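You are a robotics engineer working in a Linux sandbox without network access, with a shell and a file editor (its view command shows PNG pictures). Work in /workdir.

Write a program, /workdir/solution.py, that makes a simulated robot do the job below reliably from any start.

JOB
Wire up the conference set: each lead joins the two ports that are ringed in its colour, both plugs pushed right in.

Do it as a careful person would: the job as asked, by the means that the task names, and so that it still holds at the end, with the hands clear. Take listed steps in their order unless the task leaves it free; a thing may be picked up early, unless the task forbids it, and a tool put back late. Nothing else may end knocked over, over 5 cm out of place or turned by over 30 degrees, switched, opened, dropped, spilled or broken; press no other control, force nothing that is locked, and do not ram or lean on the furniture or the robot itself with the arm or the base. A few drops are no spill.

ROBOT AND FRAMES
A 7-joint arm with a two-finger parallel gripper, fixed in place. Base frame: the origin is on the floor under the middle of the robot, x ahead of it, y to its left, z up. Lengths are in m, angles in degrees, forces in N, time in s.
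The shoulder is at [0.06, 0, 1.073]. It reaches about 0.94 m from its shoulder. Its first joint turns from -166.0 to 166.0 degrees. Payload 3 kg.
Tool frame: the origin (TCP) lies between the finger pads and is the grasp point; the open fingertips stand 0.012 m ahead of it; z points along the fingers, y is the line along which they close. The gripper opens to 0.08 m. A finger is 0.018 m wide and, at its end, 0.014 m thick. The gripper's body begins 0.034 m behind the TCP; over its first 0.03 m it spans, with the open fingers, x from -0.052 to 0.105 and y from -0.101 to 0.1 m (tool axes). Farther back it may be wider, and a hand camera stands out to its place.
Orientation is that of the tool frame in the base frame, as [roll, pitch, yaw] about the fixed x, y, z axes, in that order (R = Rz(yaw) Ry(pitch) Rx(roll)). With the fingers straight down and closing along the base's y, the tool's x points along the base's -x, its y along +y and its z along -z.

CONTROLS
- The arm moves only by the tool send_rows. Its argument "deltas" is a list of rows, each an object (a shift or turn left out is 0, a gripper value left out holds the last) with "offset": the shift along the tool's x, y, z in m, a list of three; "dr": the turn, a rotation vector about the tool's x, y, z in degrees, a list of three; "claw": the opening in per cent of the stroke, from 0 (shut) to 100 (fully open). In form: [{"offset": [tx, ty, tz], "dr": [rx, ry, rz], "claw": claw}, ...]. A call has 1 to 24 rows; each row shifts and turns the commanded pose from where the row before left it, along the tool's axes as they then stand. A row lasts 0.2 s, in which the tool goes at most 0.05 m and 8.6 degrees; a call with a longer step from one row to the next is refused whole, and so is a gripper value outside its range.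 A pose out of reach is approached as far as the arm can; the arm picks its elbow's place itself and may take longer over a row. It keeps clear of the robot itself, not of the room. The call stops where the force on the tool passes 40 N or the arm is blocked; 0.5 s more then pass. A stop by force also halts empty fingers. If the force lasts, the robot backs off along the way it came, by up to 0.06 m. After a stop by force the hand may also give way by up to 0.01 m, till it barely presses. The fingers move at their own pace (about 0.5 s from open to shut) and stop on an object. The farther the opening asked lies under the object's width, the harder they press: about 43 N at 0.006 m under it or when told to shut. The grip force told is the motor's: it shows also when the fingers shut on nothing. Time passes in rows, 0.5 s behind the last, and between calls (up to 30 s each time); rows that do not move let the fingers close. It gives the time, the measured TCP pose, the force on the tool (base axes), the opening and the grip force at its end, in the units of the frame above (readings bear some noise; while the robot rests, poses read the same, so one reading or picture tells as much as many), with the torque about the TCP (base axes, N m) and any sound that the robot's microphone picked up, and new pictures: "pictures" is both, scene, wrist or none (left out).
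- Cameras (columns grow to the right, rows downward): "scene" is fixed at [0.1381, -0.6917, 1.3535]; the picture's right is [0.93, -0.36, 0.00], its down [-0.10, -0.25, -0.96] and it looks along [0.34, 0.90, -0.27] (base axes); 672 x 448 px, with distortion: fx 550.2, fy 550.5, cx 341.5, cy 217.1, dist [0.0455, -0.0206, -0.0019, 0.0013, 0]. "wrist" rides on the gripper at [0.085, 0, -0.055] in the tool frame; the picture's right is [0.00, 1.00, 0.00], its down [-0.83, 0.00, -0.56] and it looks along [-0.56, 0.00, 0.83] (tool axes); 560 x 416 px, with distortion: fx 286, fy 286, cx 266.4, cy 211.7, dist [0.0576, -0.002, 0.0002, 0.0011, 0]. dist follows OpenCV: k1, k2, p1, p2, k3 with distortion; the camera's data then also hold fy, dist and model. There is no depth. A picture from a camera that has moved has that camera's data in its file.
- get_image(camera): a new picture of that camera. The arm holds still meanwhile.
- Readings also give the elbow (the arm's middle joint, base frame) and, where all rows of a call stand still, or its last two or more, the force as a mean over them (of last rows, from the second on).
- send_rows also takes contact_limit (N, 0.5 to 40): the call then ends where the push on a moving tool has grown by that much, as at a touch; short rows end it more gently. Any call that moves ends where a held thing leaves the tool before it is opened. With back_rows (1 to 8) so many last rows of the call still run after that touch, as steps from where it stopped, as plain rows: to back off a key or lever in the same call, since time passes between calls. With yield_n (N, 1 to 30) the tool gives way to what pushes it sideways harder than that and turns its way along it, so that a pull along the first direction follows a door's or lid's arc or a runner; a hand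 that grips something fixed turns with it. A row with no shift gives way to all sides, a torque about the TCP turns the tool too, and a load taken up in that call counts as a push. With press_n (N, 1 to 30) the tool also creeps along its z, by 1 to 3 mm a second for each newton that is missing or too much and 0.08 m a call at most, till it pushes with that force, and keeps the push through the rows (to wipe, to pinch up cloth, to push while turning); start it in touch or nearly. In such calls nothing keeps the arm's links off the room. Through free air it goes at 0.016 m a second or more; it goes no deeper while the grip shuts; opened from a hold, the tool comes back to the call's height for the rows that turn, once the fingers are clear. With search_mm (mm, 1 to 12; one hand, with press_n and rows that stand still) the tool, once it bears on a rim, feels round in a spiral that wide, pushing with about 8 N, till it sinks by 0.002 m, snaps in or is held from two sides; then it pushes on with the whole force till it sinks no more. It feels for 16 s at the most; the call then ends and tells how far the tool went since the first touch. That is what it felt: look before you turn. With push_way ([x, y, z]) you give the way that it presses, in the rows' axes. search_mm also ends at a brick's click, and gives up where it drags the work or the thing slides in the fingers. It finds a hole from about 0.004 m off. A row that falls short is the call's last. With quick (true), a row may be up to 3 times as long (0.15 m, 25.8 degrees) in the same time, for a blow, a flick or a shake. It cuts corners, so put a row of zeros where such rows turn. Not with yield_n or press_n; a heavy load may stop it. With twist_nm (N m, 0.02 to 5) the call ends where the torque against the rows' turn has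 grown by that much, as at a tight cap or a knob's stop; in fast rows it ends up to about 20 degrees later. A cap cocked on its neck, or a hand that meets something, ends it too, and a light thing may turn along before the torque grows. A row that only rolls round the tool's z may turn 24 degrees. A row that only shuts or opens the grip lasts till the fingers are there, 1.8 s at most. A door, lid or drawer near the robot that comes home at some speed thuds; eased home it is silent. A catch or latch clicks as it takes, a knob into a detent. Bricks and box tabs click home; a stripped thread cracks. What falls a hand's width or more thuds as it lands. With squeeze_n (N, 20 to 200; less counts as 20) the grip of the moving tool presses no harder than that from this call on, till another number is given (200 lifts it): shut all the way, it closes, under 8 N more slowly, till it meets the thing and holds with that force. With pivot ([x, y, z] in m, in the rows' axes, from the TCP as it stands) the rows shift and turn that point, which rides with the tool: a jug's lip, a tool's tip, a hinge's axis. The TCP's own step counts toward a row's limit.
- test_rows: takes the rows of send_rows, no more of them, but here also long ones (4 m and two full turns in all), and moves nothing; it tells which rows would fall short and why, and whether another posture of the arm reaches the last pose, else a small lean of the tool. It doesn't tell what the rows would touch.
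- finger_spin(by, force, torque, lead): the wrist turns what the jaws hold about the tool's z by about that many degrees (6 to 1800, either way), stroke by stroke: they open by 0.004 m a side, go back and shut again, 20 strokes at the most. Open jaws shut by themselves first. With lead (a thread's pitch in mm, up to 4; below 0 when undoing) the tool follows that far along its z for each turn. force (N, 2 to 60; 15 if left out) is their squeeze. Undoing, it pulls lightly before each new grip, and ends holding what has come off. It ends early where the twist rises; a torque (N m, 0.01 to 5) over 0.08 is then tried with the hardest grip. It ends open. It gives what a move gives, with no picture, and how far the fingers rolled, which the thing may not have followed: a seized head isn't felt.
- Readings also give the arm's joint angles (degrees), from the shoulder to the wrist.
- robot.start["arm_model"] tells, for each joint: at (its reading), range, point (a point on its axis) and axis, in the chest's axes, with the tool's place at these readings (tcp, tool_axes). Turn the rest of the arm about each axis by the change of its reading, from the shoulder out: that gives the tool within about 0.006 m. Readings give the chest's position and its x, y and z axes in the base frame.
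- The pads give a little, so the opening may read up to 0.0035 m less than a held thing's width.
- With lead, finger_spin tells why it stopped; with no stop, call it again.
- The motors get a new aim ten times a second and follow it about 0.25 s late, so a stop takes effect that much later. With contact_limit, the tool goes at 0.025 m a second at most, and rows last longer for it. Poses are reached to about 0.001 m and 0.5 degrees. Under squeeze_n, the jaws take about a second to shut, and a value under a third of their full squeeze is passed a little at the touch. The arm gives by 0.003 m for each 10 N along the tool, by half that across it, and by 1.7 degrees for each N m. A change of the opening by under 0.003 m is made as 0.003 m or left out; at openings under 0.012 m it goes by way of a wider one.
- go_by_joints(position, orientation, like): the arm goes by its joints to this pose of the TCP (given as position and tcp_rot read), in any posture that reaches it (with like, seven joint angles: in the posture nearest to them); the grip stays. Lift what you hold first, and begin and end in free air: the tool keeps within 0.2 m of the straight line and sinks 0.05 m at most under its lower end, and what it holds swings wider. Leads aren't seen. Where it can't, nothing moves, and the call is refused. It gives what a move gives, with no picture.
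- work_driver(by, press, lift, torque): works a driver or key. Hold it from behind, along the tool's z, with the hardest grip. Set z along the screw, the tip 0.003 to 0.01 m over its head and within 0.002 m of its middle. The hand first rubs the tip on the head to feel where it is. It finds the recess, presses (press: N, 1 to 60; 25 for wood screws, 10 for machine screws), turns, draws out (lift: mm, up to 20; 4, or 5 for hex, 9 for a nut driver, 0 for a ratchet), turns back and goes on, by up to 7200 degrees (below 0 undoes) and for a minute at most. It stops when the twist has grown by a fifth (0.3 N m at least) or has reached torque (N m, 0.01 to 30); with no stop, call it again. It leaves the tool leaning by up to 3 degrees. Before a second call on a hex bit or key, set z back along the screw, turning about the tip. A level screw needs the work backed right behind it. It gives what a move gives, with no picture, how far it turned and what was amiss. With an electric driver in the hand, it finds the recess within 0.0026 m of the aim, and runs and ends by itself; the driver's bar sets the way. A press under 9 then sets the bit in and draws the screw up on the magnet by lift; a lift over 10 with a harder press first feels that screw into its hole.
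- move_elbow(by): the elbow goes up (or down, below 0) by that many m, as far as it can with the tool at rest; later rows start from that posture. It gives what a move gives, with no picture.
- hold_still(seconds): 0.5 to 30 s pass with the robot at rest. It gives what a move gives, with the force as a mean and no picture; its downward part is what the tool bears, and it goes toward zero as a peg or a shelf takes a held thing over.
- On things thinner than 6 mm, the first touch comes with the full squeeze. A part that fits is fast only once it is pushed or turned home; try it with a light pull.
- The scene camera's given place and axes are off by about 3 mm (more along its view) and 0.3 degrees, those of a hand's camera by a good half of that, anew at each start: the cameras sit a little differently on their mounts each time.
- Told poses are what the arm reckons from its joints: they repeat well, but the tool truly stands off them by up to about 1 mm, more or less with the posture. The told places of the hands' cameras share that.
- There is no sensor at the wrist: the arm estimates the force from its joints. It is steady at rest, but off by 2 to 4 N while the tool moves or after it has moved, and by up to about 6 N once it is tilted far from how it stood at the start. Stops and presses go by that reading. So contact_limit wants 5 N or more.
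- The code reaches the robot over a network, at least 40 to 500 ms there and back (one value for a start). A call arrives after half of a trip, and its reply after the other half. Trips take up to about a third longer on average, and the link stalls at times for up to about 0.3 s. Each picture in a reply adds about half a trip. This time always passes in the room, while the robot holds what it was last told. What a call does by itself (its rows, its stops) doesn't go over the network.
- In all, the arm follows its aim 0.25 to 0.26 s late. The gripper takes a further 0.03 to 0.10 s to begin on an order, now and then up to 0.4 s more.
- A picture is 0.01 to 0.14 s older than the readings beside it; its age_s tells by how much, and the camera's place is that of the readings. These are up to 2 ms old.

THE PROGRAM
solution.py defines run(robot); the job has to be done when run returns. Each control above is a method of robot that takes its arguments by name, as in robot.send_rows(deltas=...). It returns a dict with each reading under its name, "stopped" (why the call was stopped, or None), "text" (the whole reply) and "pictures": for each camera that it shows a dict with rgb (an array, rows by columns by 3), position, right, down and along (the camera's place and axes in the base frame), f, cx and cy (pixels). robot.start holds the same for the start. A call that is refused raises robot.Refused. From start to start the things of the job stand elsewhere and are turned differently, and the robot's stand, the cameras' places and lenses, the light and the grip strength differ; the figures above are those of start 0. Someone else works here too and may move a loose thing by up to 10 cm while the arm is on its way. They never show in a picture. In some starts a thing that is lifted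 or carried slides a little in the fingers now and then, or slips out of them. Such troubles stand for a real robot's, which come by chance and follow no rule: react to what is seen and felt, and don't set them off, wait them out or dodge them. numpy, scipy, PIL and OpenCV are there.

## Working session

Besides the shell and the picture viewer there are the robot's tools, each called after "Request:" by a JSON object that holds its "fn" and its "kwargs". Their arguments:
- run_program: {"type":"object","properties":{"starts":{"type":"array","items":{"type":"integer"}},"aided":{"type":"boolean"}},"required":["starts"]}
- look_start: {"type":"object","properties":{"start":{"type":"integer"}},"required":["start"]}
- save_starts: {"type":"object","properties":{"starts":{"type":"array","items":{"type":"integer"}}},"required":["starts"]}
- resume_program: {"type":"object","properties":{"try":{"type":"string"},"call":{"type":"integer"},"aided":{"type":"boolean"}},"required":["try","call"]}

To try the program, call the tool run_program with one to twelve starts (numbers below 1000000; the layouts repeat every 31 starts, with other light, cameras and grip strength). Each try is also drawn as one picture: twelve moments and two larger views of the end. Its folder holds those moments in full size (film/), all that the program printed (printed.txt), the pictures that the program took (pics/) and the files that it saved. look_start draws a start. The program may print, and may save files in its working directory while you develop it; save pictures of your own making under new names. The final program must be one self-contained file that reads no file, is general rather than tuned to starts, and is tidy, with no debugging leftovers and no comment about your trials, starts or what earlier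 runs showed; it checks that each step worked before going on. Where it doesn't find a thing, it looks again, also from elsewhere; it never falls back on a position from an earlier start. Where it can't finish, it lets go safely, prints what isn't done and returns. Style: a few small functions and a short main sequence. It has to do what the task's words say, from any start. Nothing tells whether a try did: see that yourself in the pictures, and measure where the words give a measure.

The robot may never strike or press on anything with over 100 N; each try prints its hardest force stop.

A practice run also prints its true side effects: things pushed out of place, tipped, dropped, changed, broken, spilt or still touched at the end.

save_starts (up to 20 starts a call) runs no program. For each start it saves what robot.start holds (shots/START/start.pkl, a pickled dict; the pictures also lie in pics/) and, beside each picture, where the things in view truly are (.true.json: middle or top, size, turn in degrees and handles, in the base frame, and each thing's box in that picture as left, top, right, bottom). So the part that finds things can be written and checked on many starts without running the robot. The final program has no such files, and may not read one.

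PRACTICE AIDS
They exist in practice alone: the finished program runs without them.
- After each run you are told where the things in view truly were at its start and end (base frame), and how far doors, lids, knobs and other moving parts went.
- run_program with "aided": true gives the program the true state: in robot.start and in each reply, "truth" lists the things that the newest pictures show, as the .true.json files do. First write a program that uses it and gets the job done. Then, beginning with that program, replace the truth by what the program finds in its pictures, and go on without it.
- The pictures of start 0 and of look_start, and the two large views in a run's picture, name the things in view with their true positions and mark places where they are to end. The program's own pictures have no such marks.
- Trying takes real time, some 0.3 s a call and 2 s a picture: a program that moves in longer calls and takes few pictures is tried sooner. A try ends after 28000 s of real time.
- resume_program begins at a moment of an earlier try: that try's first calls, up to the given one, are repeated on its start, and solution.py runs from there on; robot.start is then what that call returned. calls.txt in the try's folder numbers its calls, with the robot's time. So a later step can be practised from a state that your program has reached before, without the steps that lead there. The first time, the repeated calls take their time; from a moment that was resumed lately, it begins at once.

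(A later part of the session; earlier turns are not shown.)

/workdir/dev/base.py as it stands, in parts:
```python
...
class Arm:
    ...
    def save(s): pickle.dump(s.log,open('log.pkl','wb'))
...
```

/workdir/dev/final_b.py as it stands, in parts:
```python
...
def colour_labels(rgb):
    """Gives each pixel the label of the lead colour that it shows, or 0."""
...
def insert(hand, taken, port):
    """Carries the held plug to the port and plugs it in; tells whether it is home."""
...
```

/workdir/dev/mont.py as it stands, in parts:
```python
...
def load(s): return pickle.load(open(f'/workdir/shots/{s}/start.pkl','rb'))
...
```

Request:
{"fn": "run_program", "kwargs": {"starts": [340259,869391,95332,102616,592203,474711,846635,266287,518170,577904,485164,671058]}}

```text
start 340259: the program ran to its end; ended at 1020 s after 478 calls; force stops 3, the hardest at 44 N; side effects: none; picture: runs/033_start340259/film.png
truly, at the start (base frame, m): green lead middle [0.358, 0.377, 0.928]; green plug middle [0.215, 0.551, 0.932], turned 39.0 degrees; green plug middle [0.501, 0.203, 0.932], turned -141.0 degrees; blue lead middle [0.729, -0.029, 0.929]; blue plug middle [0.598, 0.125, 0.932], turned 40.0 degrees; blue plug middle [0.861, -0.183, 0.932], turned -140.0 degrees; red lead middle [0.372, 0.483, 0.929]; red plug middle [0.253, 0.631, 0.932], turned 38.0 degrees; red plug middle [0.487, 0.332, 0.932], turned -141.0 degrees; yellow lead middle [0.765, 0.024, 0.928]; yellow plug middle [0.599, 0.189, 0.932], turned 45.0 degrees; yellow plug middle [0.931, -0.141, 0.932], turned -135.0 degrees; purple lead middle [0.57, 0.263, 0.929]; purple plug middle [0.372, 0.431, 0.933], turned 63.0 degrees; purple plug middle [0.746, 0.069,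 0.932], turned -138.0 degrees; white cupboard right key middle [0.577, 0.064, 0.856], turned to 0.0 degrees (shut 0.0, open 90.0)
truly, at the end (base frame, m): green lead middle [0.435, 0.35, 0.949]; green plug middle [0.437, 0.506, 0.974], turned -48.0 degrees; green plug middle [0.592, 0.331, 0.974], turned -49.0 degrees; blue lead middle [0.647, 0.119, 0.953]; blue plug middle [0.654, 0.257, 0.974], turned -49.0 degrees; blue plug middle [0.786, 0.107, 0.974], turned -49.0 degrees; red lead middle [0.497, 0.298, 0.952]; red plug middle [0.52, 0.413, 0.974], turned -48.0 degrees; red plug middle [0.623, 0.295, 0.974], turned -49.0 degrees; yellow lead middle [0.701, 0.053, 0.947]; yellow plug middle [0.687, 0.223, 0.974], turned -49.0 degrees; yellow plug middle [0.867, 0.019, 0.975], turned -48.0 degrees; purple lead middle [0.749, -0.007, 0.945]; purple plug middle [0.717, 0.186, 0.974], turned -48.0 degrees; purple plug middle [0.945, -0.072, 0.974], turned -49.0 degrees; white cupboard right key middle [0.577, 0.064, 0.856], turned to 0.0 degrees (shut 0.0, open 90.0)
truly, parts that move: white cupboard right key turns from 0 (shut) to 90 (open) degrees: 0 at the start, 0 to 0 on the way, 0 at the end

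start 869391: the program ran to its end; ended at 790 s after 438 calls; force stops 2, the hardest at 41 N; side effects: none; picture: runs/033_start869391/film.png
truly, at the start (base frame, m): green lead middle [0.281, 0.522, 0.928]; green plug middle [0.129, 0.688, 0.932], turned 42.0 degrees; green plug middle [0.433, 0.355, 0.932], turned -138.0 degrees; blue lead middle [0.665, 0.091, 0.929]; blue plug middle [0.534, 0.246, 0.932], turned 40.0 degrees; blue plug middle [0.796, -0.063, 0.932], turned -140.0 degrees; red lead middle [0.303, 0.589, 0.929]; red plug middle [0.202, 0.75, 0.932], turned 32.0 degrees; red plug middle [0.404, 0.428, 0.932], turned -148.0 degrees; yellow lead middle [0.696, 0.156, 0.928]; yellow plug middle [0.53, 0.321, 0.932], turned 45.0 degrees; yellow plug middle [0.863, -0.009, 0.932], turned -135.0 degrees; purple lead middle [0.591, 0.325, 0.928]; purple plug middle [0.419, 0.524, 0.932], turned 41.0 degrees; purple plug middle [0.762, 0.126, 0.932], turned -139.0 degrees
truly, at the end (base frame, m): green lead middle [0.365, 0.491, 0.949]; green plug middle [0.366, 0.648, 0.974], turned -49.0 degrees; green plug middle [0.521, 0.472, 0.974], turned -49.0 degrees; blue lead middle [0.576, 0.261, 0.953]; blue plug middle [0.583, 0.399, 0.974], turned -49.0 degrees; blue plug middle [0.715, 0.249, 0.974], turned -49.0 degrees; red lead middle [0.428, 0.435, 0.951]; red plug middle [0.449, 0.554, 0.974], turned -49.0 degrees; red plug middle [0.553, 0.436, 0.974], turned -49.0 degrees; yellow lead middle [0.63, 0.195, 0.947]; yellow plug middle [0.616, 0.364, 0.974], turned -48.0 degrees; yellow plug middle [0.796, 0.16, 0.974], turned -49.0 degrees; purple lead middle [0.681, 0.131, 0.944]; purple plug middle [0.646,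 0.327, 0.974], turned -49.0 degrees; purple plug middle [0.874, 0.069, 0.973], turned -49.0 degrees; white cupboard right key middle [0.506, 0.205, 0.856], turned to 0.0 degrees (shut 0.0, open 90.0)
truly, parts that move: white cupboard right key turns from 0 (shut) to 90 (open) degrees: 0 at the start, 0 to 0 on the way, 0 at the end

start 95332: the program ran to its end; ended at 844 s after 456 calls; force stops 0; side effects: none; picture: runs/033_start95332/film.png
truly, at the start (base frame, m): green lead middle [0.265, 0.405, 0.93]; green plug middle [0.133, 0.584, 0.932], turned 32.0 degrees; green plug middle [0.418, 0.241, 0.932], turned -137.0 degrees; blue lead middle [0.604, 0.002, 0.929]; blue plug middle [0.478, 0.16, 0.932], turned 39.0 degrees; blue plug middle [0.731, -0.156, 0.932], turned -141.0 degrees; red lead middle [0.211, 0.439, 0.93]; red plug middle [0.086, 0.58, 0.932], turned 36.0 degrees; red plug middle [0.358, 0.322, 0.933], turned -121.0 degrees; yellow lead middle [0.648, 0.094, 0.928]; yellow plug middle [0.491, 0.268, 0.932], turned 42.0 degrees; yellow plug middle [0.805, -0.08, 0.932], turned -138.0 degrees; purple lead middle [0.495, 0.29, 0.929]; purple plug middle [0.332, 0.497, 0.932], turned 38.0 degrees; purple plug middle [0.655, 0.082, 0.933], turned -144.0 degrees; white cupboard right key middle [0.471, 0.099, 0.856], turned to 0.0 degrees (shut 0.0, open 90.0)
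truly, at the end (base frame, m): green lead middle [0.328, 0.387, 0.949]; green plug middle [0.331, 0.542, 0.974], turned -49.0 degrees; green plug middle [0.486, 0.366, 0.974], turned -49.0 degrees; blue lead middle [0.541, 0.154, 0.953]; blue plug middle [0.547, 0.293, 0.974], turned -48.0 degrees; blue plug middle [0.68, 0.143, 0.974], turned -49.0 degrees; red lead middle [0.392, 0.329, 0.953]; red plug middle [0.413, 0.448, 0.974], turned -49.0 degrees; red plug middle [0.517, 0.33, 0.974], turned -48.0 degrees; yellow lead middle [0.595, 0.089, 0.947]; yellow plug middle [0.581, 0.258, 0.974], turned -49.0 degrees; yellow plug middle [0.761, 0.054, 0.974], turned -48.0 degrees; purple lead middle [0.645, 0.025, 0.945]; purple plug middle [0.611, 0.221, 0.974], turned -48.0 degrees; purple plug middle [0.838, -0.037, 0.973], turned -49.0 degrees; white cupboard right key middle [0.471, 0.099, 0.856], turned to 0.0 degrees (shut 0.0, open 90.0)
truly, parts that move: white cupboard right key turns from 0 (shut) to 90 (open) degrees: 0 at the start, 0 to 0 on the way, 0 at the end

start 102616: the program ran to its end; ended at 863 s after 445 calls; force stops 0; side effects: none; picture: runs/033_start102616/film.png
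truly, at the start (base frame, m): green lead middle [0.368, 0.52, 0.929]; green plug middle [0.26, 0.717, 0.932], turned 29.0 degrees; green plug middle [0.479, 0.325, 0.932], turned -146.0 degrees; blue lead middle [0.682, 0.069, 0.929]; blue plug middle [0.558, 0.229, 0.932], turned 38.0 degrees; blue plug middle [0.807, -0.09, 0.932], turned -142.0 degrees; red lead middle [0.334, 0.525, 0.929]; red plug middle [0.207, 0.666, 0.932], turned 44.0 degrees; red plug middle [0.475, 0.4, 0.932], turned -125.0 degrees; yellow lead middle [0.721, 0.126, 0.928]; yellow plug middle [0.56, 0.296, 0.932], turned 44.0 degrees; yellow plug middle [0.883, -0.044, 0.932], turned -136.0 degrees; purple lead middle [0.616, 0.288, 0.928]; purple plug middle [0.432, 0.476, 0.932], turned 44.0 degrees; purple plug middle [0.8, 0.1, 0.932], turned -136.0 degrees
truly, at the end (base frame, m): green lead middle [0.4, 0.457, 0.948]; green plug middle [0.402, 0.612, 0.974], turned -48.0 degrees; green plug middle [0.556, 0.437, 0.974], turned -49.0 degrees; blue lead middle [0.611, 0.224, 0.955]; blue plug middle [0.618, 0.364, 0.974], turned -49.0 degrees; blue plug middle [0.75, 0.213, 0.974], turned -49.0 degrees; red lead middle [0.462, 0.4, 0.953]; red plug middle [0.484, 0.519, 0.974], turned -49.0 degrees; red plug middle [0.588, 0.401, 0.974], turned -48.0 degrees; yellow lead middle [0.665, 0.16, 0.947]; yellow plug middle [0.651, 0.329, 0.974], turned -48.0 degrees; yellow plug middle [0.831, 0.125, 0.974], turned -49.0 degrees; purple lead middle [0.718, 0.095, 0.944]; purple plug middle [0.682, 0.292, 0.974], turned -49.0 degrees; purple plug middle [0.909, 0.034, 0.973], turned -49.0 degrees; white cupboard right key middle [0.541, 0.17, 0.856], turned to 0.0 degrees (shut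 0.0, open 90.0)
truly, parts that move: white cupboard right key turns from 0 (shut) to 90 (open) degrees: 0 at the start, 0 to 0 on the way, 0 at the end; brown soil slides from 0 (shut) to 2 (open) mm: -0 at the start, -0 to -0 on the way, -0 at the end

start 592203: the program ran to its end; ended at 870 s after 453 calls; force stops 1, the hardest at 40 N; side effects: none; picture: runs/033_start592203/film.png
truly, at the start (base frame, m): green lead middle [0.244, 0.344, 0.928]; green plug middle [0.1, 0.517, 0.932], turned 40.0 degrees; green plug middle [0.388, 0.171, 0.932], turned -140.0 degrees; blue lead middle [0.598, -0.038, 0.929]; blue plug middle [0.468, 0.117, 0.932], turned 40.0 degrees; blue plug middle [0.728, -0.193, 0.932], turned -140.0 degrees; red lead middle [0.254, 0.417, 0.929]; red plug middle [0.137, 0.567, 0.932], turned 38.0 degrees; red plug middle [0.37, 0.267, 0.932], turned -142.0 degrees; yellow lead middle [0.601, 0.086, 0.928]; yellow plug middle [0.468, 0.277, 0.932], turned 42.0 degrees; yellow plug middle [0.723, -0.11, 0.932], turned -137.0 degrees; purple lead middle [0.515, 0.171, 0.929]; purple plug middle [0.326, 0.353, 0.932], turned 44.0 degrees; purple plug middle [0.713, -0.002, 0.932], turned -133.0 degrees
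truly, at the end (base frame, m): green lead middle [0.294, 0.35, 0.949]; green plug middle [0.295, 0.506, 0.974], turned -49.0 degrees; green plug middle [0.45, 0.331, 0.974], turned -49.0 degrees; blue lead middle [0.506, 0.12, 0.951]; blue plug middle [0.512, 0.257, 0.974], turned -48.0 degrees; blue plug middle [0.644, 0.107, 0.974], turned -49.0 degrees; red lead middle [0.356, 0.298, 0.952]; red plug middle [0.378, 0.413, 0.974], turned -49.0 degrees; red plug middle [0.482, 0.295, 0.974], turned -48.0 degrees; yellow lead middle [0.559, 0.053, 0.947]; yellow plug middle [0.545, 0.223, 0.974], turned -49.0 degrees; yellow plug middle [0.725, 0.019, 0.974], turned -49.0 degrees; purple lead middle [0.611, -0.01, 0.945]; purple plug middle [0.576, 0.186, 0.974], turned -49.0 degrees; purple plug middle [0.803, -0.072, 0.974], turned -49.0 degrees; white cupboard right key middle [0.435, 0.064, 0.856], turned to 0.0 degrees (shut 0.0, open 90.0)
truly, parts that move: white cupboard right key turns from 0 (shut) to 90 (open) degrees: 0 at the start, 0 to 0 on the way, 0 at the end

start 474711: the program ran to its end; ended at 977 s after 513 calls; force stops 0; side effects: none; picture: runs/033_start474711/film.png
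truly, at the start (base frame, m): green lead middle [0.251, 0.353, 0.928]; green plug middle [0.094, 0.514, 0.932], turned 44.0 degrees; green plug middle [0.409, 0.193, 0.932], turned -136.0 degrees; blue lead middle [0.638, -0.013, 0.929]; blue plug middle [0.471, 0.102, 0.932], turned 56.0 degrees; blue plug middle [0.806, -0.125, 0.932], turned -120.0 degrees; red lead middle [0.266, 0.394, 0.929]; red plug middle [0.133, 0.531, 0.932], turned 44.0 degrees; red plug middle [0.398, 0.258, 0.932], turned -136.0 degrees; yellow lead middle [0.63, 0.011, 0.929]; yellow plug middle [0.485, 0.195, 0.932], turned 38.0 degrees; yellow plug middle [0.773, -0.174, 0.932], turned -142.0 degrees; purple lead middle [0.548, 0.142, 0.928]; purple plug middle [0.375, 0.339, 0.932], turned 41.0 degrees; purple plug middle [0.721, -0.055, 0.932], turned -141.0 degrees
truly, at the end (base frame, m): green lead middle [0.329, 0.314, 0.949]; green plug middle [0.331, 0.471, 0.974], turned -49.0 degrees; green plug middle [0.486, 0.296, 0.974], turned -49.0 degrees; blue lead middle [0.546, 0.079, 0.952]; blue plug middle [0.547, 0.222, 0.974], turned -49.0 degrees; blue plug middle [0.68, 0.072, 0.974], turned -49.0 degrees; red lead middle [0.391, 0.262, 0.952]; red plug middle [0.413, 0.377, 0.974], turned -49.0 degrees; red plug middle [0.517, 0.26, 0.974], turned -49.0 degrees; yellow lead middle [0.593, 0.025, 0.951]; yellow plug middle [0.58, 0.188, 0.974], turned -49.0 degrees; yellow plug middle [0.761, -0.017, 0.974], turned -49.0 degrees; purple lead middle [0.643, -0.04, 0.944]; purple plug middle [0.611, 0.15, 0.974], turned -48.0 degrees; purple plug middle [0.839, -0.108, 0.974], turned -49.0 degrees; white cupboard right key middle [0.471, 0.028, 0.856], turned to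 0.0 degrees (shut 0.0, open 90.0)
truly, parts that move: white cupboard right key turns from 0 (shut) to 90 (open) degrees: 0 at the start, 0 to 0 on the way, 0 at the end; brown soil slides from 0 (shut) to 2 (open) mm: -0 at the start, -0 to -0 on the way, -0 at the end

start 846635: the program ran to its end; ended at 913 s after 472 calls; force stops 0; side effects: none; picture: runs/033_start846635/film.png
truly, at the start (base frame, m): green lead middle [0.286, 0.478, 0.928]; green plug middle [0.136, 0.645, 0.932], turned 42.0 degrees; green plug middle [0.436, 0.31, 0.932], turned -138.0 degrees; blue lead middle [0.606, 0.097, 0.929]; blue plug middle [0.474, 0.251, 0.932], turned 40.0 degrees; blue plug middle [0.737, -0.057, 0.932], turned -140.0 degrees; red lead middle [0.292, 0.592, 0.929]; red plug middle [0.201, 0.759, 0.932], turned 29.0 degrees; red plug middle [0.383, 0.425, 0.932], turned -151.0 degrees; yellow lead middle [0.642, 0.153, 0.928]; yellow plug middle [0.483, 0.325, 0.932], turned 43.0 degrees; yellow plug middle [0.801, -0.02, 0.932], turned -137.0 degrees; purple lead middle [0.521, 0.355, 0.928]; purple plug middle [0.348, 0.552, 0.932], turned 41.0 degrees; purple plug middle [0.694, 0.157, 0.932], turned -139.0 degrees; white cupboard right key middle [0.471, 0.17, 0.856], turned to 0.0 degrees (shut 0.0, open 90.0)
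truly, at the end (base frame, m): green lead middle [0.329, 0.456, 0.949]; green plug middle [0.331, 0.612, 0.974], turned -48.0 degrees; green plug middle [0.486, 0.437, 0.974], turned -49.0 degrees; blue lead middle [0.54, 0.226, 0.952]; blue plug middle [0.547, 0.363, 0.974], turned -49.0 degrees; blue plug middle [0.679, 0.214, 0.974], turned -49.0 degrees; red lead middle [0.391, 0.405, 0.952]; red plug middle [0.413, 0.519, 0.974], turned -49.0 degrees; red plug middle [0.517, 0.401, 0.974], turned -49.0 degrees; yellow lead middle [0.595, 0.159, 0.947]; yellow plug middle [0.581, 0.329, 0.974], turned -48.0 degrees; yellow plug middle [0.761, 0.125, 0.974], turned -49.0 degrees; purple lead middle [0.647, 0.095, 0.944]; purple plug middle [0.611, 0.292, 0.974], turned -48.0 degrees; purple plug middle [0.838, 0.034, 0.973], turned -49.0 degrees; white cupboard right key middle [0.471, 0.17, 0.856], turned to 0.0 degrees (shut 0.0, open 90.0)
truly, parts that move: white cupboard right key turns from 0 (shut) to 90 (open) degrees: 0 at the start, 0 to 0 on the way, 0 at the end

start 266287: the program ran to its end; ended at 797 s after 410 calls; force stops 0; side effects: none; picture: runs/033_start266287/film.png
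truly, at the start (base frame, m): green lead middle [0.297, 0.521, 0.928]; green plug middle [0.15, 0.691, 0.932], turned 41.0 degrees; green plug middle [0.445, 0.351, 0.932], turned -139.0 degrees; blue lead middle [0.663, 0.098, 0.929]; blue plug middle [0.518, 0.239, 0.932], turned 46.0 degrees; blue plug middle [0.808, -0.044, 0.932], turned -134.0 degrees; red lead middle [0.337, 0.594, 0.929]; red plug middle [0.254, 0.764, 0.932], turned 30.0 degrees; red plug middle [0.377, 0.412, 0.937], turned -179.0 degrees; yellow lead middle [0.665, 0.169, 0.928]; yellow plug middle [0.505, 0.34, 0.932], turned 43.0 degrees; yellow plug middle [0.825, -0.003, 0.932], turned -137.0 degrees; purple lead middle [0.563, 0.312, 0.929]; purple plug middle [0.359, 0.475, 0.935], turned 56.0 degrees; purple plug middle [0.751, 0.129, 0.932], turned -136.0 degrees; white cupboard right key middle [0.506, 0.205, 0.856], turned to 0.0 degrees (shut 0.0, open 90.0)
truly, at the end (base frame, m): green lead middle [0.365, 0.491, 0.949]; green plug middle [0.366, 0.648, 0.974], turned -49.0 degrees; green plug middle [0.521, 0.472, 0.974], turned -49.0 degrees; blue lead middle [0.576, 0.261, 0.952]; blue plug middle [0.583, 0.399, 0.974], turned -49.0 degrees; blue plug middle [0.715, 0.249, 0.974], turned -49.0 degrees; red lead middle [0.431, 0.434, 0.95]; red plug middle [0.449, 0.554, 0.974], turned -48.0 degrees; red plug middle [0.553, 0.436, 0.974], turned -49.0 degrees; yellow lead middle [0.629, 0.195, 0.946]; yellow plug middle [0.616, 0.364, 0.974], turned -48.0 degrees; yellow plug middle [0.796, 0.16, 0.974], turned -49.0 degrees; purple lead middle [0.678, 0.134, 0.944]; purple plug middle [0.646, 0.327, 0.973], turned -48.0 degrees; purple plug middle [0.874, 0.069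, 0.974], turned -49.0 degrees; white cupboard right key middle [0.506, 0.205, 0.856], turned to 0.0 degrees (shut 0.0, open 90.0)
truly, parts that move: white cupboard right key turns from 0 (shut) to 90 (open) degrees: 0 at the start, 0 to 0 on the way, 0 at the end; brown soil slides from 0 (shut) to 2 (open) mm: -0 at the start, -0 to -0 on the way, -0 at the end

start 518170: the program ran to its end; ended at 888 s after 443 calls; force stops 1, the hardest at 41 N; side effects: none; picture: runs/033_start518170/film.png
truly, at the start (base frame, m): green lead middle [0.432, 0.384, 0.929]; green plug middle [0.317, 0.577, 0.932], turned 33.0 degrees; green plug middle [0.552, 0.195, 0.932], turned -139.0 degrees; blue lead middle [0.721, -0.024, 0.929]; blue plug middle [0.581, 0.123, 0.932], turned 44.0 degrees; blue plug middle [0.861, -0.17, 0.932], turned -136.0 degrees; red lead middle [0.388, 0.437, 0.93]; red plug middle [0.254, 0.571, 0.932], turned 42.0 degrees; red plug middle [0.529, 0.308, 0.932], turned -134.0 degrees; yellow lead middle [0.691, 0.141, 0.928]; yellow plug middle [0.56, 0.335, 0.932], turned 34.0 degrees; yellow plug middle [0.822, -0.054, 0.932], turned -146.0 degrees; purple lead middle [0.556, 0.233, 0.929]; purple plug middle [0.369, 0.412, 0.932], turned 35.0 degrees; purple plug middle [0.755, 0.063, 0.933], turned -130.0 degrees; white cupboard right key middle [0.577, 0.064, 0.856], turned to 0.0 degrees (shut 0.0, open 90.0)
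truly, at the end (base frame, m): green lead middle [0.457, 0.342, 0.95]; green plug middle [0.437, 0.506, 0.974], turned -49.0 degrees; green plug middle [0.592, 0.331, 0.974], turned -48.0 degrees; blue lead middle [0.646, 0.119, 0.953]; blue plug middle [0.653, 0.257, 0.974], turned -48.0 degrees; blue plug middle [0.786, 0.107, 0.974], turned -49.0 degrees; red lead middle [0.494, 0.303, 0.949]; red plug middle [0.52, 0.413, 0.974], turned -49.0 degrees; red plug middle [0.623, 0.295, 0.974], turned -49.0 degrees; yellow lead middle [0.697, 0.06, 0.947]; yellow plug middle [0.687, 0.223, 0.974], turned -48.0 degrees; yellow plug middle [0.866, 0.018, 0.974], turned -48.0 degrees; purple lead middle [0.749, -0.006, 0.947]; purple plug middle [0.717, 0.186, 0.974], turned -49.0 degrees; purple plug middle [0.944, -0.073, 0.974], turned -49.0 degrees; white cupboard right key middle [0.577, 0.064, 0.856], turned to 0.0 degrees (shut 0.0, open 90.0)
truly, parts that move: white cupboard right key turns from 0 (shut) to 90 (open) degrees: 0 at the start, 0 to 0 on the way, 0 at the end

start 577904: the program ran to its end; ended at 1064 s after 502 calls; force stops 2, the hardest at 42 N; side effects: none; picture: runs/033_start577904/film.png
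truly, at the start (base frame, m): green lead middle [0.296, 0.312, 0.928]; green plug middle [0.145, 0.48, 0.932], turned 42.0 degrees; green plug middle [0.446, 0.145, 0.932], turned -138.0 degrees; blue lead middle [0.654, -0.116, 0.929]; blue plug middle [0.522, 0.037, 0.932], turned 41.0 degrees; blue plug middle [0.786, -0.27, 0.932], turned -139.0 degrees; red lead middle [0.326, 0.402, 0.929]; red plug middle [0.218, 0.559, 0.932], turned 35.0 degrees; red plug middle [0.434, 0.246, 0.932], turned -145.0 degrees; yellow lead middle [0.685, -0.018, 0.929]; yellow plug middle [0.533, 0.148, 0.932], turned 22.0 degrees; yellow plug middle [0.856, -0.173, 0.932], turned -141.0 degrees; purple lead middle [0.586, 0.116, 0.928]; purple plug middle [0.43, 0.328, 0.932], turned 37.0 degrees; purple plug middle [0.743, -0.094, 0.932], turned -143.0 degrees; small pot plant middle [0.137, 0.676, 1.035], turned 45.0 degrees
truly, at the end (base frame, m): green lead middle [0.364, 0.279, 0.948]; green plug middle [0.366, 0.436, 0.974], turned -49.0 degrees; green plug middle [0.521, 0.26, 0.974], turned -49.0 degrees; blue lead middle [0.576, 0.049, 0.952]; blue plug middle [0.583, 0.186, 0.974], turned -48.0 degrees; blue plug middle [0.715, 0.036, 0.974], turned -49.0 degrees; red lead middle [0.427, 0.225, 0.951]; red plug middle [0.449, 0.342, 0.974], turned -48.0 degrees; red plug middle [0.553, 0.224, 0.974], turned -49.0 degrees; yellow lead middle [0.655, -0.032, 0.948]; yellow plug middle [0.616, 0.151, 0.974], turned -47.0 degrees; yellow plug middle [0.796, -0.052, 0.974], turned -49.0 degrees; purple lead middle [0.683, -0.08, 0.945]; purple plug middle [0.646, 0.115, 0.974], turned -49.0 degrees; purple plug middle [0.874, -0.143, 0.974], turned -49.0 degrees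; white cupboard right key middle [0.506, -0.007, 0.856], turned to 0.0 degrees (shut 0.0, open 90.0)
truly, parts that move: white cupboard right key turns from 0 (shut) to 90 (open) degrees: 0 at the start, 0 to 0 on the way, 0 at the end

start 485164: the program ran to its end; ended at 919 s after 447 calls; force stops 0; side effects: none; picture: runs/033_start485164/film.png
truly, at the start (base frame, m): green lead middle [0.331, 0.419, 0.928]; green plug middle [0.183, 0.588, 0.932], turned 41.0 degrees; green plug middle [0.479, 0.25, 0.932], turned -139.0 degrees; blue lead middle [0.693, -0.001, 0.929]; blue plug middle [0.561, 0.153, 0.932], turned 41.0 degrees; blue plug middle [0.824, -0.154, 0.932], turned -139.0 degrees; red lead middle [0.386, 0.459, 0.929]; red plug middle [0.278, 0.615, 0.932], turned 35.0 degrees; red plug middle [0.495, 0.303, 0.932], turned -145.0 degrees; yellow lead middle [0.718, 0.084, 0.928]; yellow plug middle [0.557, 0.253, 0.932], turned 44.0 degrees; yellow plug middle [0.881, -0.086, 0.932], turned -136.0 degrees; purple lead middle [0.611, 0.261, 0.928]; purple plug middle [0.435, 0.457, 0.932], turned 42.0 degrees; purple plug middle [0.787, 0.066, 0.932], turned -138.0 degrees; white cupboard right key middle [0.541, 0.099, 0.856], turned to 0.0 degrees (shut 0.0, open 90.0)
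truly, at the end (base frame, m): green lead middle [0.4, 0.385, 0.949]; green plug middle [0.402, 0.542, 0.974], turned -48.0 degrees; green plug middle [0.556, 0.366, 0.974], turned -49.0 degrees; blue lead middle [0.611, 0.155, 0.953]; blue plug middle [0.618, 0.293, 0.974], turned -49.0 degrees; blue plug middle [0.75, 0.143, 0.974], turned -49.0 degrees; red lead middle [0.462, 0.334, 0.952]; red plug middle [0.484, 0.448, 0.974], turned -48.0 degrees; red plug middle [0.588, 0.33, 0.974], turned -49.0 degrees; yellow lead middle [0.665, 0.089, 0.946]; yellow plug middle [0.651, 0.258, 0.974], turned -48.0 degrees; yellow plug middle [0.831, 0.054, 0.974], turned -49.0 degrees; purple lead middle [0.716, 0.025, 0.944]; purple plug middle [0.682, 0.221, 0.974], turned -48.0 degrees; purple plug middle [0.909, -0.037, 0.974], turned -49.0 degrees; white cupboard right key middle [0.541, 0.099, 0.856], turned to 0.0 degrees (shut 0.0, open 90.0)
truly, parts that move: white cupboard right key turns from 0 (shut) to 90 (open) degrees: 0 at the start, 0 to 0 on the way, 0 at the end

start 671058: the program ran to its end; ended at 973 s after 493 calls; force stops 0; side effects: none; picture: runs/033_start671058/film.png
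truly, at the start (base frame, m): green lead middle [0.38, 0.438, 0.928]; green plug middle [0.272, 0.636, 0.932], turned 29.0 degrees; green plug middle [0.488, 0.24, 0.932], turned -151.0 degrees; blue lead middle [0.736, -0.039, 0.929]; blue plug middle [0.606, 0.117, 0.932], turned 40.0 degrees; blue plug middle [0.865, -0.195, 0.932], turned -140.0 degrees; red lead middle [0.426, 0.473, 0.929]; red plug middle [0.337, 0.641, 0.932], turned 28.0 degrees; red plug middle [0.515, 0.305, 0.932], turned -152.0 degrees; yellow lead middle [0.76, 0.041, 0.93]; yellow plug middle [0.594, 0.204, 0.932], turned 43.0 degrees; yellow plug middle [0.916, -0.132, 0.932], turned -136.0 degrees; purple lead middle [0.656, 0.193, 0.929]; purple plug middle [0.481, 0.388, 0.932], turned 39.0 degrees; purple plug middle [0.819, -0.011, 0.935], turned -141.0 degrees
truly, at the end (base frame, m): green lead middle [0.435, 0.351, 0.949]; green plug middle [0.437, 0.506, 0.974], turned -49.0 degrees; green plug middle [0.592, 0.331, 0.974], turned -49.0 degrees; blue lead middle [0.647, 0.119, 0.95]; blue plug middle [0.653, 0.257, 0.974], turned -49.0 degrees; blue plug middle [0.786, 0.107, 0.973], turned -48.0 degrees; red lead middle [0.497, 0.3, 0.951]; red plug middle [0.52, 0.413, 0.974], turned -49.0 degrees; red plug middle [0.623, 0.295, 0.974], turned -48.0 degrees; yellow lead middle [0.704, 0.049, 0.947]; yellow plug middle [0.687, 0.223, 0.974], turned -48.0 degrees; yellow plug middle [0.867, 0.019, 0.974], turned -49.0 degrees; purple lead middle [0.754, -0.012, 0.945]; purple plug middle [0.717, 0.185, 0.974], turned -48.0 degrees; purple plug middle [0.944, -0.072, 0.974], turned -50.0 degrees; small pot plant middle [0.207, 0.747, 1.035], turned 45.0 degrees
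truly, parts that move: white cupboard right key turns from 0 (shut) to 90 (open) degrees: 0 at the start, 0 to 0 on the way, 0 at the end
```

Request:
{"fn": "run_program", "kwargs": {"starts": [155954,545785,23633,499399,590889,6925,778867]}}

```text
start 155954: the program ran to its end; ended at 951 s after 481 calls; force stops 1, the hardest at 42 N; side effects: none; picture: runs/034_start155954/film.png
truly, at the start (base frame, m): green lead middle [0.333, 0.487, 0.928]; green plug middle [0.189, 0.659, 0.932], turned 40.0 degrees; green plug middle [0.478, 0.314, 0.932], turned -140.0 degrees; blue lead middle [0.688, 0.065, 0.929]; blue plug middle [0.554, 0.216, 0.932], turned 42.0 degrees; blue plug middle [0.823, -0.087, 0.932], turned -138.0 degrees; red lead middle [0.347, 0.601, 0.929]; red plug middle [0.254, 0.767, 0.932], turned 29.0 degrees; red plug middle [0.44, 0.436, 0.932], turned -151.0 degrees; yellow lead middle [0.629, 0.223, 0.929]; yellow plug middle [0.548, 0.431, 0.933], turned 8.0 degrees; yellow plug middle [0.791, 0.061, 0.932], turned -128.0 degrees; purple lead middle [0.572, 0.369, 0.928]; purple plug middle [0.401, 0.567, 0.932], turned 41.0 degrees; purple plug middle [0.741, 0.17, 0.932], turned -141.0 degrees
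truly, at the end (base frame, m): green lead middle [0.4, 0.456, 0.949]; green plug middle [0.402, 0.612, 0.974], turned -48.0 degrees; green plug middle [0.556, 0.437, 0.974], turned -49.0 degrees; blue lead middle [0.611, 0.225, 0.953]; blue plug middle [0.618, 0.364, 0.974], turned -48.0 degrees; blue plug middle [0.751, 0.213, 0.974], turned -49.0 degrees; red lead middle [0.462, 0.404, 0.952]; red plug middle [0.484, 0.519, 0.974], turned -49.0 degrees; red plug middle [0.588, 0.401, 0.974], turned -49.0 degrees; yellow lead middle [0.665, 0.161, 0.947]; yellow plug middle [0.651, 0.329, 0.974], turned -48.0 degrees; yellow plug middle [0.831, 0.125, 0.974], turned -48.0 degrees; purple lead middle [0.718, 0.095, 0.944]; purple plug middle [0.682, 0.292, 0.974], turned -48.0 degrees; purple plug middle [0.909, 0.034, 0.973], turned -49.0 degrees; white cupboard right key middle [0.541, 0.17, 0.856], turned to 0.0 degrees (shut 0.0, open 90.0)
truly, parts that move: white cupboard right key turns from 0 (shut) to 90 (open) degrees: 0 at the start, 0 to 0 on the way, 0 at the end

start 545785: the program ran to its end; ended at 1164 s after 560 calls; force stops 1, the hardest at 40 N; side effects: none; picture: runs/034_start545785/film.png
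truly, at the start (base frame, m): green lead middle [0.364, 0.392, 0.928]; green plug middle [0.177, 0.517, 0.932], turned 56.0 degrees; green plug middle [0.55, 0.265, 0.932], turned -124.0 degrees; blue lead middle [0.736, -0.102, 0.929]; blue plug middle [0.599, 0.047, 0.932], turned 43.0 degrees; blue plug middle [0.873, -0.252, 0.932], turned -137.0 degrees; red lead middle [0.413, 0.399, 0.93]; red plug middle [0.286, 0.516, 0.932], turned 77.0 degrees; red plug middle [0.491, 0.234, 0.932], turned -145.0 degrees; yellow lead middle [0.781, -0.042, 0.928]; yellow plug middle [0.617, 0.125, 0.932], turned 45.0 degrees; yellow plug middle [0.946, -0.209, 0.932], turned -135.0 degrees; purple lead middle [0.642, 0.12, 0.928]; purple plug middle [0.458, 0.307, 0.932], turned 44.0 degrees; purple plug middle [0.826, -0.068, 0.932], turned -136.0 degrees
truly, at the end (base frame, m): green lead middle [0.435, 0.279, 0.949]; green plug middle [0.437, 0.436, 0.974], turned -48.0 degrees; green plug middle [0.592, 0.26, 0.974], turned -49.0 degrees; blue lead middle [0.647, 0.048, 0.953]; blue plug middle [0.653, 0.186, 0.974], turned -49.0 degrees; blue plug middle [0.786, 0.037, 0.974], turned -49.0 degrees; red lead middle [0.498, 0.226, 0.951]; red plug middle [0.52, 0.342, 0.974], turned -49.0 degrees; red plug middle [0.624, 0.224, 0.974], turned -48.0 degrees; yellow lead middle [0.701, -0.017, 0.947]; yellow plug middle [0.687, 0.152, 0.974], turned -49.0 degrees; yellow plug middle [0.867, -0.052, 0.974], turned -49.0 degrees; purple lead middle [0.754, -0.083, 0.945]; purple plug middle [0.717, 0.115, 0.974], turned -49.0 degrees; purple plug middle [0.945, -0.143, 0.974], turned -50.0 degrees; white cupboard right key middle [0.577, -0.007, 0.856], turned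 to 0.0 degrees (shut 0.0, open 90.0)
truly, parts that move: white cupboard right key turns from 0 (shut) to 90 (open) degrees: 0 at the start, 0 to 0 on the way, 0 at the end

start 23633: the program ran to its end; ended at 853 s after 425 calls; force stops 2, the hardest at 43 N; side effects: none; picture: runs/034_start23633/film.png
truly, at the start (base frame, m): green lead middle [0.351, 0.387, 0.928]; green plug middle [0.211, 0.563, 0.932], turned 39.0 degrees; green plug middle [0.491, 0.211, 0.932], turned -141.0 degrees; blue lead middle [0.739, -0.036, 0.929]; blue plug middle [0.602, 0.112, 0.932], turned 43.0 degrees; blue plug middle [0.877, -0.185, 0.932], turned -137.0 degrees; red lead middle [0.384, 0.413, 0.929]; red plug middle [0.269, 0.565, 0.932], turned 37.0 degrees; red plug middle [0.499, 0.262, 0.932], turned -143.0 degrees; yellow lead middle [0.75, 0.075, 0.928]; yellow plug middle [0.575, 0.231, 0.932], turned 49.0 degrees; yellow plug middle [0.923, -0.083, 0.932], turned -132.0 degrees; purple lead middle [0.561, 0.272, 0.929]; purple plug middle [0.377, 0.46, 0.932], turned 43.0 degrees; purple plug middle [0.739, 0.078, 0.933], turned -140.0 degrees; white cupboard right key middle [0.577, 0.064, 0.856], turned to 0.0 degrees (shut 0.0, open 90.0)
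truly, at the end (base frame, m): green lead middle [0.435, 0.35, 0.949]; green plug middle [0.437, 0.506, 0.974], turned -49.0 degrees; green plug middle [0.592, 0.331, 0.974], turned -49.0 degrees; blue lead middle [0.646, 0.119, 0.953]; blue plug middle [0.653, 0.257, 0.974], turned -48.0 degrees; blue plug middle [0.786, 0.108, 0.974], turned -49.0 degrees; red lead middle [0.497, 0.298, 0.952]; red plug middle [0.52, 0.413, 0.974], turned -49.0 degrees; red plug middle [0.623, 0.295, 0.974], turned -49.0 degrees; yellow lead middle [0.703, 0.051, 0.946]; yellow plug middle [0.687, 0.223, 0.974], turned -49.0 degrees; yellow plug middle [0.867, 0.019, 0.974], turned -49.0 degrees; purple lead middle [0.751, -0.01, 0.945]; purple plug middle [0.717, 0.186, 0.974], turned -48.0 degrees; purple plug middle [0.945, -0.072, 0.974], turned -49.0 degrees; white cupboard right key middle [0.577, 0.064, 0.856], turned to 0.0 degrees (shut 0.0, open 90.0)
truly, parts that move: white cupboard right key turns from 0 (shut) to 90 (open) degrees: 0 at the start, 0 to 0 on the way, 0 at the end

start 499399: the program ran to its end; ended at 868 s after 449 calls; force stops 0; side effects: none; picture: runs/034_start499399/film.png
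truly, at the start (base frame, m): green lead middle [0.251, 0.479, 0.928]; green plug middle [0.108, 0.653, 0.932], turned 39.0 degrees; green plug middle [0.393, 0.304, 0.932], turned -141.0 degrees; blue lead middle [0.603, 0.092, 0.929]; blue plug middle [0.46, 0.236, 0.932], turned 45.0 degrees; blue plug middle [0.745, -0.051, 0.932], turned -135.0 degrees; red lead middle [0.317, 0.58, 0.929]; red plug middle [0.236, 0.751, 0.932], turned 25.0 degrees; red plug middle [0.399, 0.408, 0.932], turned -155.0 degrees; yellow lead middle [0.615, 0.146, 0.928]; yellow plug middle [0.457, 0.319, 0.932], turned 42.0 degrees; yellow plug middle [0.773, -0.028, 0.932], turned -138.0 degrees; purple lead middle [0.529, 0.344, 0.928]; purple plug middle [0.356, 0.541, 0.932], turned 41.0 degrees; purple plug middle [0.702, 0.146, 0.932], turned -139.0 degrees
truly, at the end (base frame, m): green lead middle [0.329, 0.456, 0.949]; green plug middle [0.331, 0.613, 0.974], turned -49.0 degrees; green plug middle [0.486, 0.437, 0.974], turned -49.0 degrees; blue lead middle [0.541, 0.225, 0.952]; blue plug middle [0.547, 0.363, 0.974], turned -48.0 degrees; blue plug middle [0.68, 0.214, 0.974], turned -49.0 degrees; red lead middle [0.391, 0.404, 0.951]; red plug middle [0.413, 0.519, 0.974], turned -49.0 degrees; red plug middle [0.517, 0.401, 0.974], turned -48.0 degrees; yellow lead middle [0.594, 0.161, 0.947]; yellow plug middle [0.581, 0.329, 0.974], turned -49.0 degrees; yellow plug middle [0.761, 0.125, 0.974], turned -49.0 degrees; purple lead middle [0.647, 0.095, 0.944]; purple plug middle [0.611, 0.292, 0.974], turned -48.0 degrees; purple plug middle [0.838, 0.034, 0.973], turned -49.0 degrees; white cupboard right key middle [0.471, 0.17, 0.856], turned to 0.0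 degrees (shut 0.0, open 90.0)
truly, parts that move: white cupboard right key turns from 0 (shut) to 90 (open) degrees: 0 at the start, 0 to 0 on the way, 0 at the end

start 590889: the program ran to its end; ended at 933 s after 495 calls; force stops 1, the hardest at 42 N; side effects: none; picture: runs/034_start590889/film.png
truly, at the start (base frame, m): green lead middle [0.301, 0.445, 0.928]; green plug middle [0.195, 0.643, 0.932], turned 28.0 degrees; green plug middle [0.406, 0.246, 0.932], turned -152.0 degrees; blue lead middle [0.611, 0.006, 0.929]; blue plug middle [0.477, 0.158, 0.932], turned 41.0 degrees; blue plug middle [0.745, -0.146, 0.932], turned -139.0 degrees; red lead middle [0.249, 0.464, 0.93]; red plug middle [0.107, 0.59, 0.932], turned 48.0 degrees; red plug middle [0.391, 0.338, 0.933], turned -133.0 degrees; yellow lead middle [0.656, 0.066, 0.928]; yellow plug middle [0.499, 0.239, 0.932], turned 42.0 degrees; yellow plug middle [0.814, -0.107, 0.932], turned -138.0 degrees; purple lead middle [0.517, 0.262, 0.929]; purple plug middle [0.363, 0.474, 0.932], turned 38.0 degrees; purple plug middle [0.67, 0.048, 0.933], turned -144.0 degrees; small pot plant middle [0.101, 0.782, 1.035], turned 45.0 degrees
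truly, at the end (base frame, m): green lead middle [0.329, 0.386, 0.948]; green plug middle [0.331, 0.542, 0.974], turned -49.0 degrees; green plug middle [0.486, 0.366, 0.974], turned -49.0 degrees; blue lead middle [0.541, 0.154, 0.952]; blue plug middle [0.548, 0.293, 0.974], turned -49.0 degrees; blue plug middle [0.68, 0.143, 0.974], turned -49.0 degrees; red lead middle [0.392, 0.333, 0.952]; red plug middle [0.414, 0.448, 0.974], turned -49.0 degrees; red plug middle [0.517, 0.33, 0.974], turned -49.0 degrees; yellow lead middle [0.596, 0.087, 0.946]; yellow plug middle [0.581, 0.258, 0.974], turned -48.0 degrees; yellow plug middle [0.761, 0.054, 0.974], turned -49.0 degrees; purple lead middle [0.644, 0.026, 0.945]; purple plug middle [0.611, 0.221, 0.974], turned -49.0 degrees; purple plug middle [0.839, -0.037, 0.974], turned -49.0 degrees; white cupboard right key middle [0.471, 0.099, 0.856], turned to 0.0 degrees (shut 0.0, open 90.0)
truly, parts that move: white cupboard right key turns from 0 (shut) to 90 (open) degrees: 0 at the start, 0 to 0 on the way, 0 at the end

start 6925: the program ran to its end; ended at 926 s after 437 calls; force stops 1, the hardest at 42 N; side effects: none; picture: runs/034_start6925/film.png
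truly, at the start (base frame, m): green lead middle [0.382, 0.339, 0.928]; green plug middle [0.236, 0.511, 0.932], turned 40.0 degrees; green plug middle [0.528, 0.168, 0.932], turned -140.0 degrees; blue lead middle [0.808, 0.047, 0.929]; blue plug middle [0.678, 0.202, 0.932], turned 40.0 degrees; blue plug middle [0.939, -0.107, 0.932], turned -140.0 degrees; red lead middle [0.416, 0.501, 0.929]; red plug middle [0.293, 0.647, 0.932], turned 40.0 degrees; red plug middle [0.539, 0.357, 0.932], turned -140.0 degrees; yellow lead middle [0.765, 0.03, 0.928]; yellow plug middle [0.608, 0.203, 0.932], turned 42.0 degrees; yellow plug middle [0.923, -0.144, 0.932], turned -138.0 degrees; purple lead middle [0.58, 0.276, 0.929]; purple plug middle [0.394, 0.461, 0.932], turned 47.0 degrees; purple plug middle [0.78, 0.108, 0.933], turned -124.0 degrees; white cupboard right key middle [0.577, 0.064, 0.856], turned to 0.0 degrees (shut 0.0, open 90.0)
truly, at the end (base frame, m): green lead middle [0.436, 0.35, 0.949]; green plug middle [0.437, 0.506, 0.974], turned -49.0 degrees; green plug middle [0.592, 0.331, 0.974], turned -49.0 degrees; blue lead middle [0.653, 0.113, 0.952]; blue plug middle [0.653, 0.257, 0.974], turned -48.0 degrees; blue plug middle [0.786, 0.107, 0.974], turned -49.0 degrees; red lead middle [0.497, 0.298, 0.951]; red plug middle [0.52, 0.413, 0.974], turned -48.0 degrees; red plug middle [0.624, 0.295, 0.974], turned -48.0 degrees; yellow lead middle [0.7, 0.058, 0.951]; yellow plug middle [0.687, 0.223, 0.974], turned -49.0 degrees; yellow plug middle [0.867, 0.018, 0.975], turned -48.0 degrees; purple lead middle [0.748, -0.004, 0.944]; purple plug middle [0.717, 0.185, 0.974], turned -48.0 degrees; purple plug middle [0.944, -0.072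, 0.974], turned -50.0 degrees; white cupboard right key middle [0.577, 0.064, 0.856], turned to 0.0 degrees (shut 0.0, open 90.0)
truly, parts that move: white cupboard right key turns from 0 (shut) to 90 (open) degrees: 0 at the start, 0 to 0 on the way, 0 at the end

start 778867: the program ran to its end; ended at 925 s after 437 calls; force stops 0; side effects: none; picture: runs/034_start778867/film.png
truly, at the start (base frame, m): green lead middle [0.281, 0.514, 0.928]; green plug middle [0.126, 0.677, 0.932], turned 44.0 degrees; green plug middle [0.437, 0.352, 0.932], turned -136.0 degrees; blue lead middle [0.657, 0.117, 0.929]; blue plug middle [0.522, 0.268, 0.932], turned 42.0 degrees; blue plug middle [0.791, -0.035, 0.932], turned -138.0 degrees; red lead middle [0.307, 0.587, 0.929]; red plug middle [0.177, 0.725, 0.932], turned 44.0 degrees; red plug middle [0.438, 0.449, 0.932], turned -137.0 degrees; yellow lead middle [0.67, 0.178, 0.928]; yellow plug middle [0.521, 0.358, 0.932], turned 40.0 degrees; yellow plug middle [0.82, -0.003, 0.932], turned -140.0 degrees; purple lead middle [0.481, 0.477, 0.928]; purple plug middle [0.308, 0.675, 0.932], turned 41.0 degrees; purple plug middle [0.654, 0.279, 0.932], turned -139.0 degrees; white cupboard right key middle [0.506, 0.205, 0.856], turned to 0.0 degrees (shut 0.0, open 90.0)
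truly, at the end (base frame, m): green lead middle [0.365, 0.491, 0.949]; green plug middle [0.366, 0.648, 0.974], turned -49.0 degrees; green plug middle [0.521, 0.472, 0.974], turned -49.0 degrees; blue lead middle [0.576, 0.26, 0.953]; blue plug middle [0.583, 0.399, 0.974], turned -48.0 degrees; blue plug middle [0.715, 0.249, 0.974], turned -49.0 degrees; red lead middle [0.429, 0.435, 0.951]; red plug middle [0.449, 0.554, 0.974], turned -48.0 degrees; red plug middle [0.553, 0.436, 0.974], turned -49.0 degrees; yellow lead middle [0.629, 0.195, 0.947]; yellow plug middle [0.616, 0.364, 0.974], turned -48.0 degrees; yellow plug middle [0.796, 0.16, 0.974], turned -49.0 degrees; purple lead middle [0.68, 0.132, 0.945]; purple plug middle [0.646, 0.327, 0.974], turned -48.0 degrees; purple plug middle [0.874, 0.069, 0.974], turned -49.0 degrees; white cupboard right key middle [0.506, 0.205, 0.856], turned to 0.0 degrees (shut 0.0, open 90.0)
truly, parts that move: white cupboard right key turns from 0 (shut) to 90 (open) degrees: 0 at the start, 0 to 0 on the way, 0 at the end; brown soil slides from 0 (shut) to 2 (open) mm: -0 at the start, -0 to -0 on the way, -0 at the end
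```

```bash
cd /workdir; cmp solution.py dev/final_b.py && echo same; cat runs/03[234]_*/printed.txt | wc -c; cat > dev/count.py <<'E'
import glob,json,numpy as np,sys
from PIL import Image
sys.path.insert(0,'/workdir')
import solution as S
for d in sorted(glob.glob('runs/03[1234]_*')):
    fs=sorted(glob.glob(d+'/pics/*_wrist.json'),key=lambda s:int(s.split('/')[-1].split('_')[0]))
    seq=''
    for f in fs[1:]:
        j=json.load(open(f));r=np.array(j['right']);p=np.array(j['position'])
        row=np.array([np.cos(np.radians(-48.6)),np.sin(np.radians(-48.6)),0])
        L=S.colour_labels(np.array(Image.open(f[:-4]+'png').convert('RGB')))
        own=L[225:300,245:290];held=np.bincount(own.ravel(),minlength=6)[1:]
        if held.max()>1300 and abs(r@row)>0.8 and p[2]<1.13: seq+='rygbp'[held.argmax()].upper()
        elif abs(r@row)<0.62 and len(seq)+int(f.split('/')[-1].split('_')[0])>55: seq+='.'
    print(d[5:],len(fs),seq,'grasps',seq.count('.'),'held',len(seq)-seq.count('.'))
E
python dev/count.py
```

```text
same
0
031_start200916 116 .Y.P.P.R.G.BB.Y.G.R grasps 9 held 10
031_start209496 114 .Y.P.P.R.G.BB.Y.R.G grasps 9 held 10
031_start214419 110 .Y.P.P.R.G.BB.Y.R.G grasps 9 held 10
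031_start235364 106 .YP.P.R.G.B.B.Y.R.G grasps 9 held 10
031_start483270 107 .Y.P.P.R.G.BB.Y.R.G grasps 9 held 10
031_start548621 109 .Y.P.P.R.G.BB.Y.R.G grasps 9 held 10
031_start575145 120 .Y.P.P.R.G.BB.Y.R.. grasps 10 held 9
031_start714450 119 Y.P.P.R.G.BB.Y.R.G grasps 8 held 10
031_start79233 109 .Y.P.PR.G.BBB.Y.R. grasps 8 held 10
031_start864961 127 .Y.P.P.R.G.BB.Y.R.G grasps 9 held 10
031_start88413 126 .Y..P.R.G.B.B.Y.R.G grasps 10 held 9
031_start921588 112 .Y.P.P.R.G.BB.Y.R.G grasps 9 held 10
032_start107622 110 .Y.P.P.R.G.BB.Y.R.G grasps 9 held 10
032_start221603 127 .Y..P.P.R.G.BB.Y.R.G grasps 10 held 10
032_start450762 111 .Y.P.P.R.G.BB.Y.R.G grasps 9 held 10
032_start553443 110 .Y.P.P.R.G.BB.Y.R.G grasps 9 held 10
032_start610935 112 .Y.P.P.R.G.BB.Y.R.G grasps 9 held 10
032_start721600 116 .Y.P..P.G.BB.Y.R.G grasps 9 held 9
032_start724768 115 .Y.P.R.P.G.BB.Y.R.G grasps 9 held 10
032_start757595 116 .Y.P.P.R.G.BB.Y.R.G grasps 9 held 10
032_start761090 109 .Y.P.P.R.G.BB.Y.R.G grasps 9 held 10
032_start820286 106 .Y.P.P.R.G.BB.Y.R.G grasps 9 held 10
032_start83716 118 .Y.P.P.R.G.BB.Y.R. grasps 9 held 9
032_start858952 124 .Y.P.P.R.G.B.Y.R.G.B grasps 10 held 10
033_start102616 114 .Y.P.P.R.G.BB.Y.R.G grasps 9 held 10
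033_start266287 107 .Y.P.P.R.G.BB.Y.R.G grasps 9 held 10
033_start340259 119 .Y.P.P.R.GG.G.BB.Y.R.G grasps 10 held 12
033_start474711 127 .Y.P.P.R.G.B.B.Y.R.G grasps 10 held 10
033_start485164 112 .Y.P.P.R.G.BB.Y.R.G grasps 9 held 10
033_start518170 113 .Y.P.P.R.G.BB..Y.R.G grasps 10 held 10
033_start577904 123 .Y.P.P.R.G.BB.Y.R.G grasps 9 held 10
033_start592203 108 .Y.P.P.R.G.BB.Y.R.G grasps 9 held 10
033_start671058 129 .Y.P.P.R.G.B.Y.R.G.B grasps 10 held 10
033_start846635 119 .Y.P.P.R.G.BB.Y.R.G grasps 9 held 10
033_start869391 114 ..Y.P.P.R.G.BB.Y.R.G grasps 10 held 10
033_start95332 107 .Y.P.P.R.G.BB.Y.R.G grasps 9 held 10
034_start155954 123 Y.P.P.R.G.BB.Y.R.G grasps 8 held 10
034_start23633 107 .Y.P.P.R.G.BB.Y.R.G grasps 9 held 10
034_start499399 112 .Y.P.P.R.G.BB.Y.R.G grasps 9 held 10
034_start545785 133 .Y.P.P.R.G.BB.Y.R.G grasps 9 held 10
034_start590889 113 .Y.P.P.R.G.BB.Y.R.G grasps 9 held 10
034_start6925 111 .Y.P.R.G.BB.Y.R. grasps 8 held 8
034_start778867 114 .Y.P.P.R.G.BB.Y.R.G grasps 9 held 10
```

```bash
cd /workdir; cat > dev/count2.py <<'E'
import glob,json,numpy as np,sys
from PIL import Image,ImageDraw
sys.path.insert(0,'/workdir')
import solution as S
row=np.array([np.cos(np.radians(-48.6)),np.sin(np.radians(-48.6)),0])
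def seq(d):
    fs=sorted(glob.glob('runs/'+d+'/pics/*_wrist.json'),key=lambda s:int(s.split('/')[-1].split('_')[0]))
    out=[]
    for f in fs[1:]:
        j=json.load(open(f));r=np.array(j['right']);p=np.array(j['position'])
        L=S.colour_labels(np.array(Image.open(f[:-4]+'png').convert('RGB')))
        held=np.bincount(L[225:300,245:290].ravel(),minlength=6)[1:]
        if held.max()>1300 and abs(r@row)>0.8 and p[2]<1.13: out.append(('rygbp'[held.argmax()].upper(),f))
        elif abs(r@row)<0.62 and len(out)+int(f.split('/')[-1].split('_')[0])>55: out.append(('.',f))
    return out
rows=[]
for d,pat in [('033_start340259','.GG.G'),('032_start221603','Y..P.'),('032_start721600','P..P.'),('033_start518170','B..Y.'),('033_start869391','..Y.P')]:
    s=seq(d);i=''.join(c for c,_ in s).index(pat);t=[]
    for c,f in s[i:i+5]:
        im=Image.open(f[:-4]+'png').convert('RGB').crop((110,100,430,370)).resize((272,230))
        ImageDraw.Draw(im).text((3,3),d[9:]+' '+f.split('/')[-1][:3],fill=(255,255,0));t.append(np.array(im))
    rows.append(np.hstack(t))
Image.fromarray(np.vstack(rows)).save('viz/extra.png')
E
python dev/count2.py
```

```text
(no output)
```

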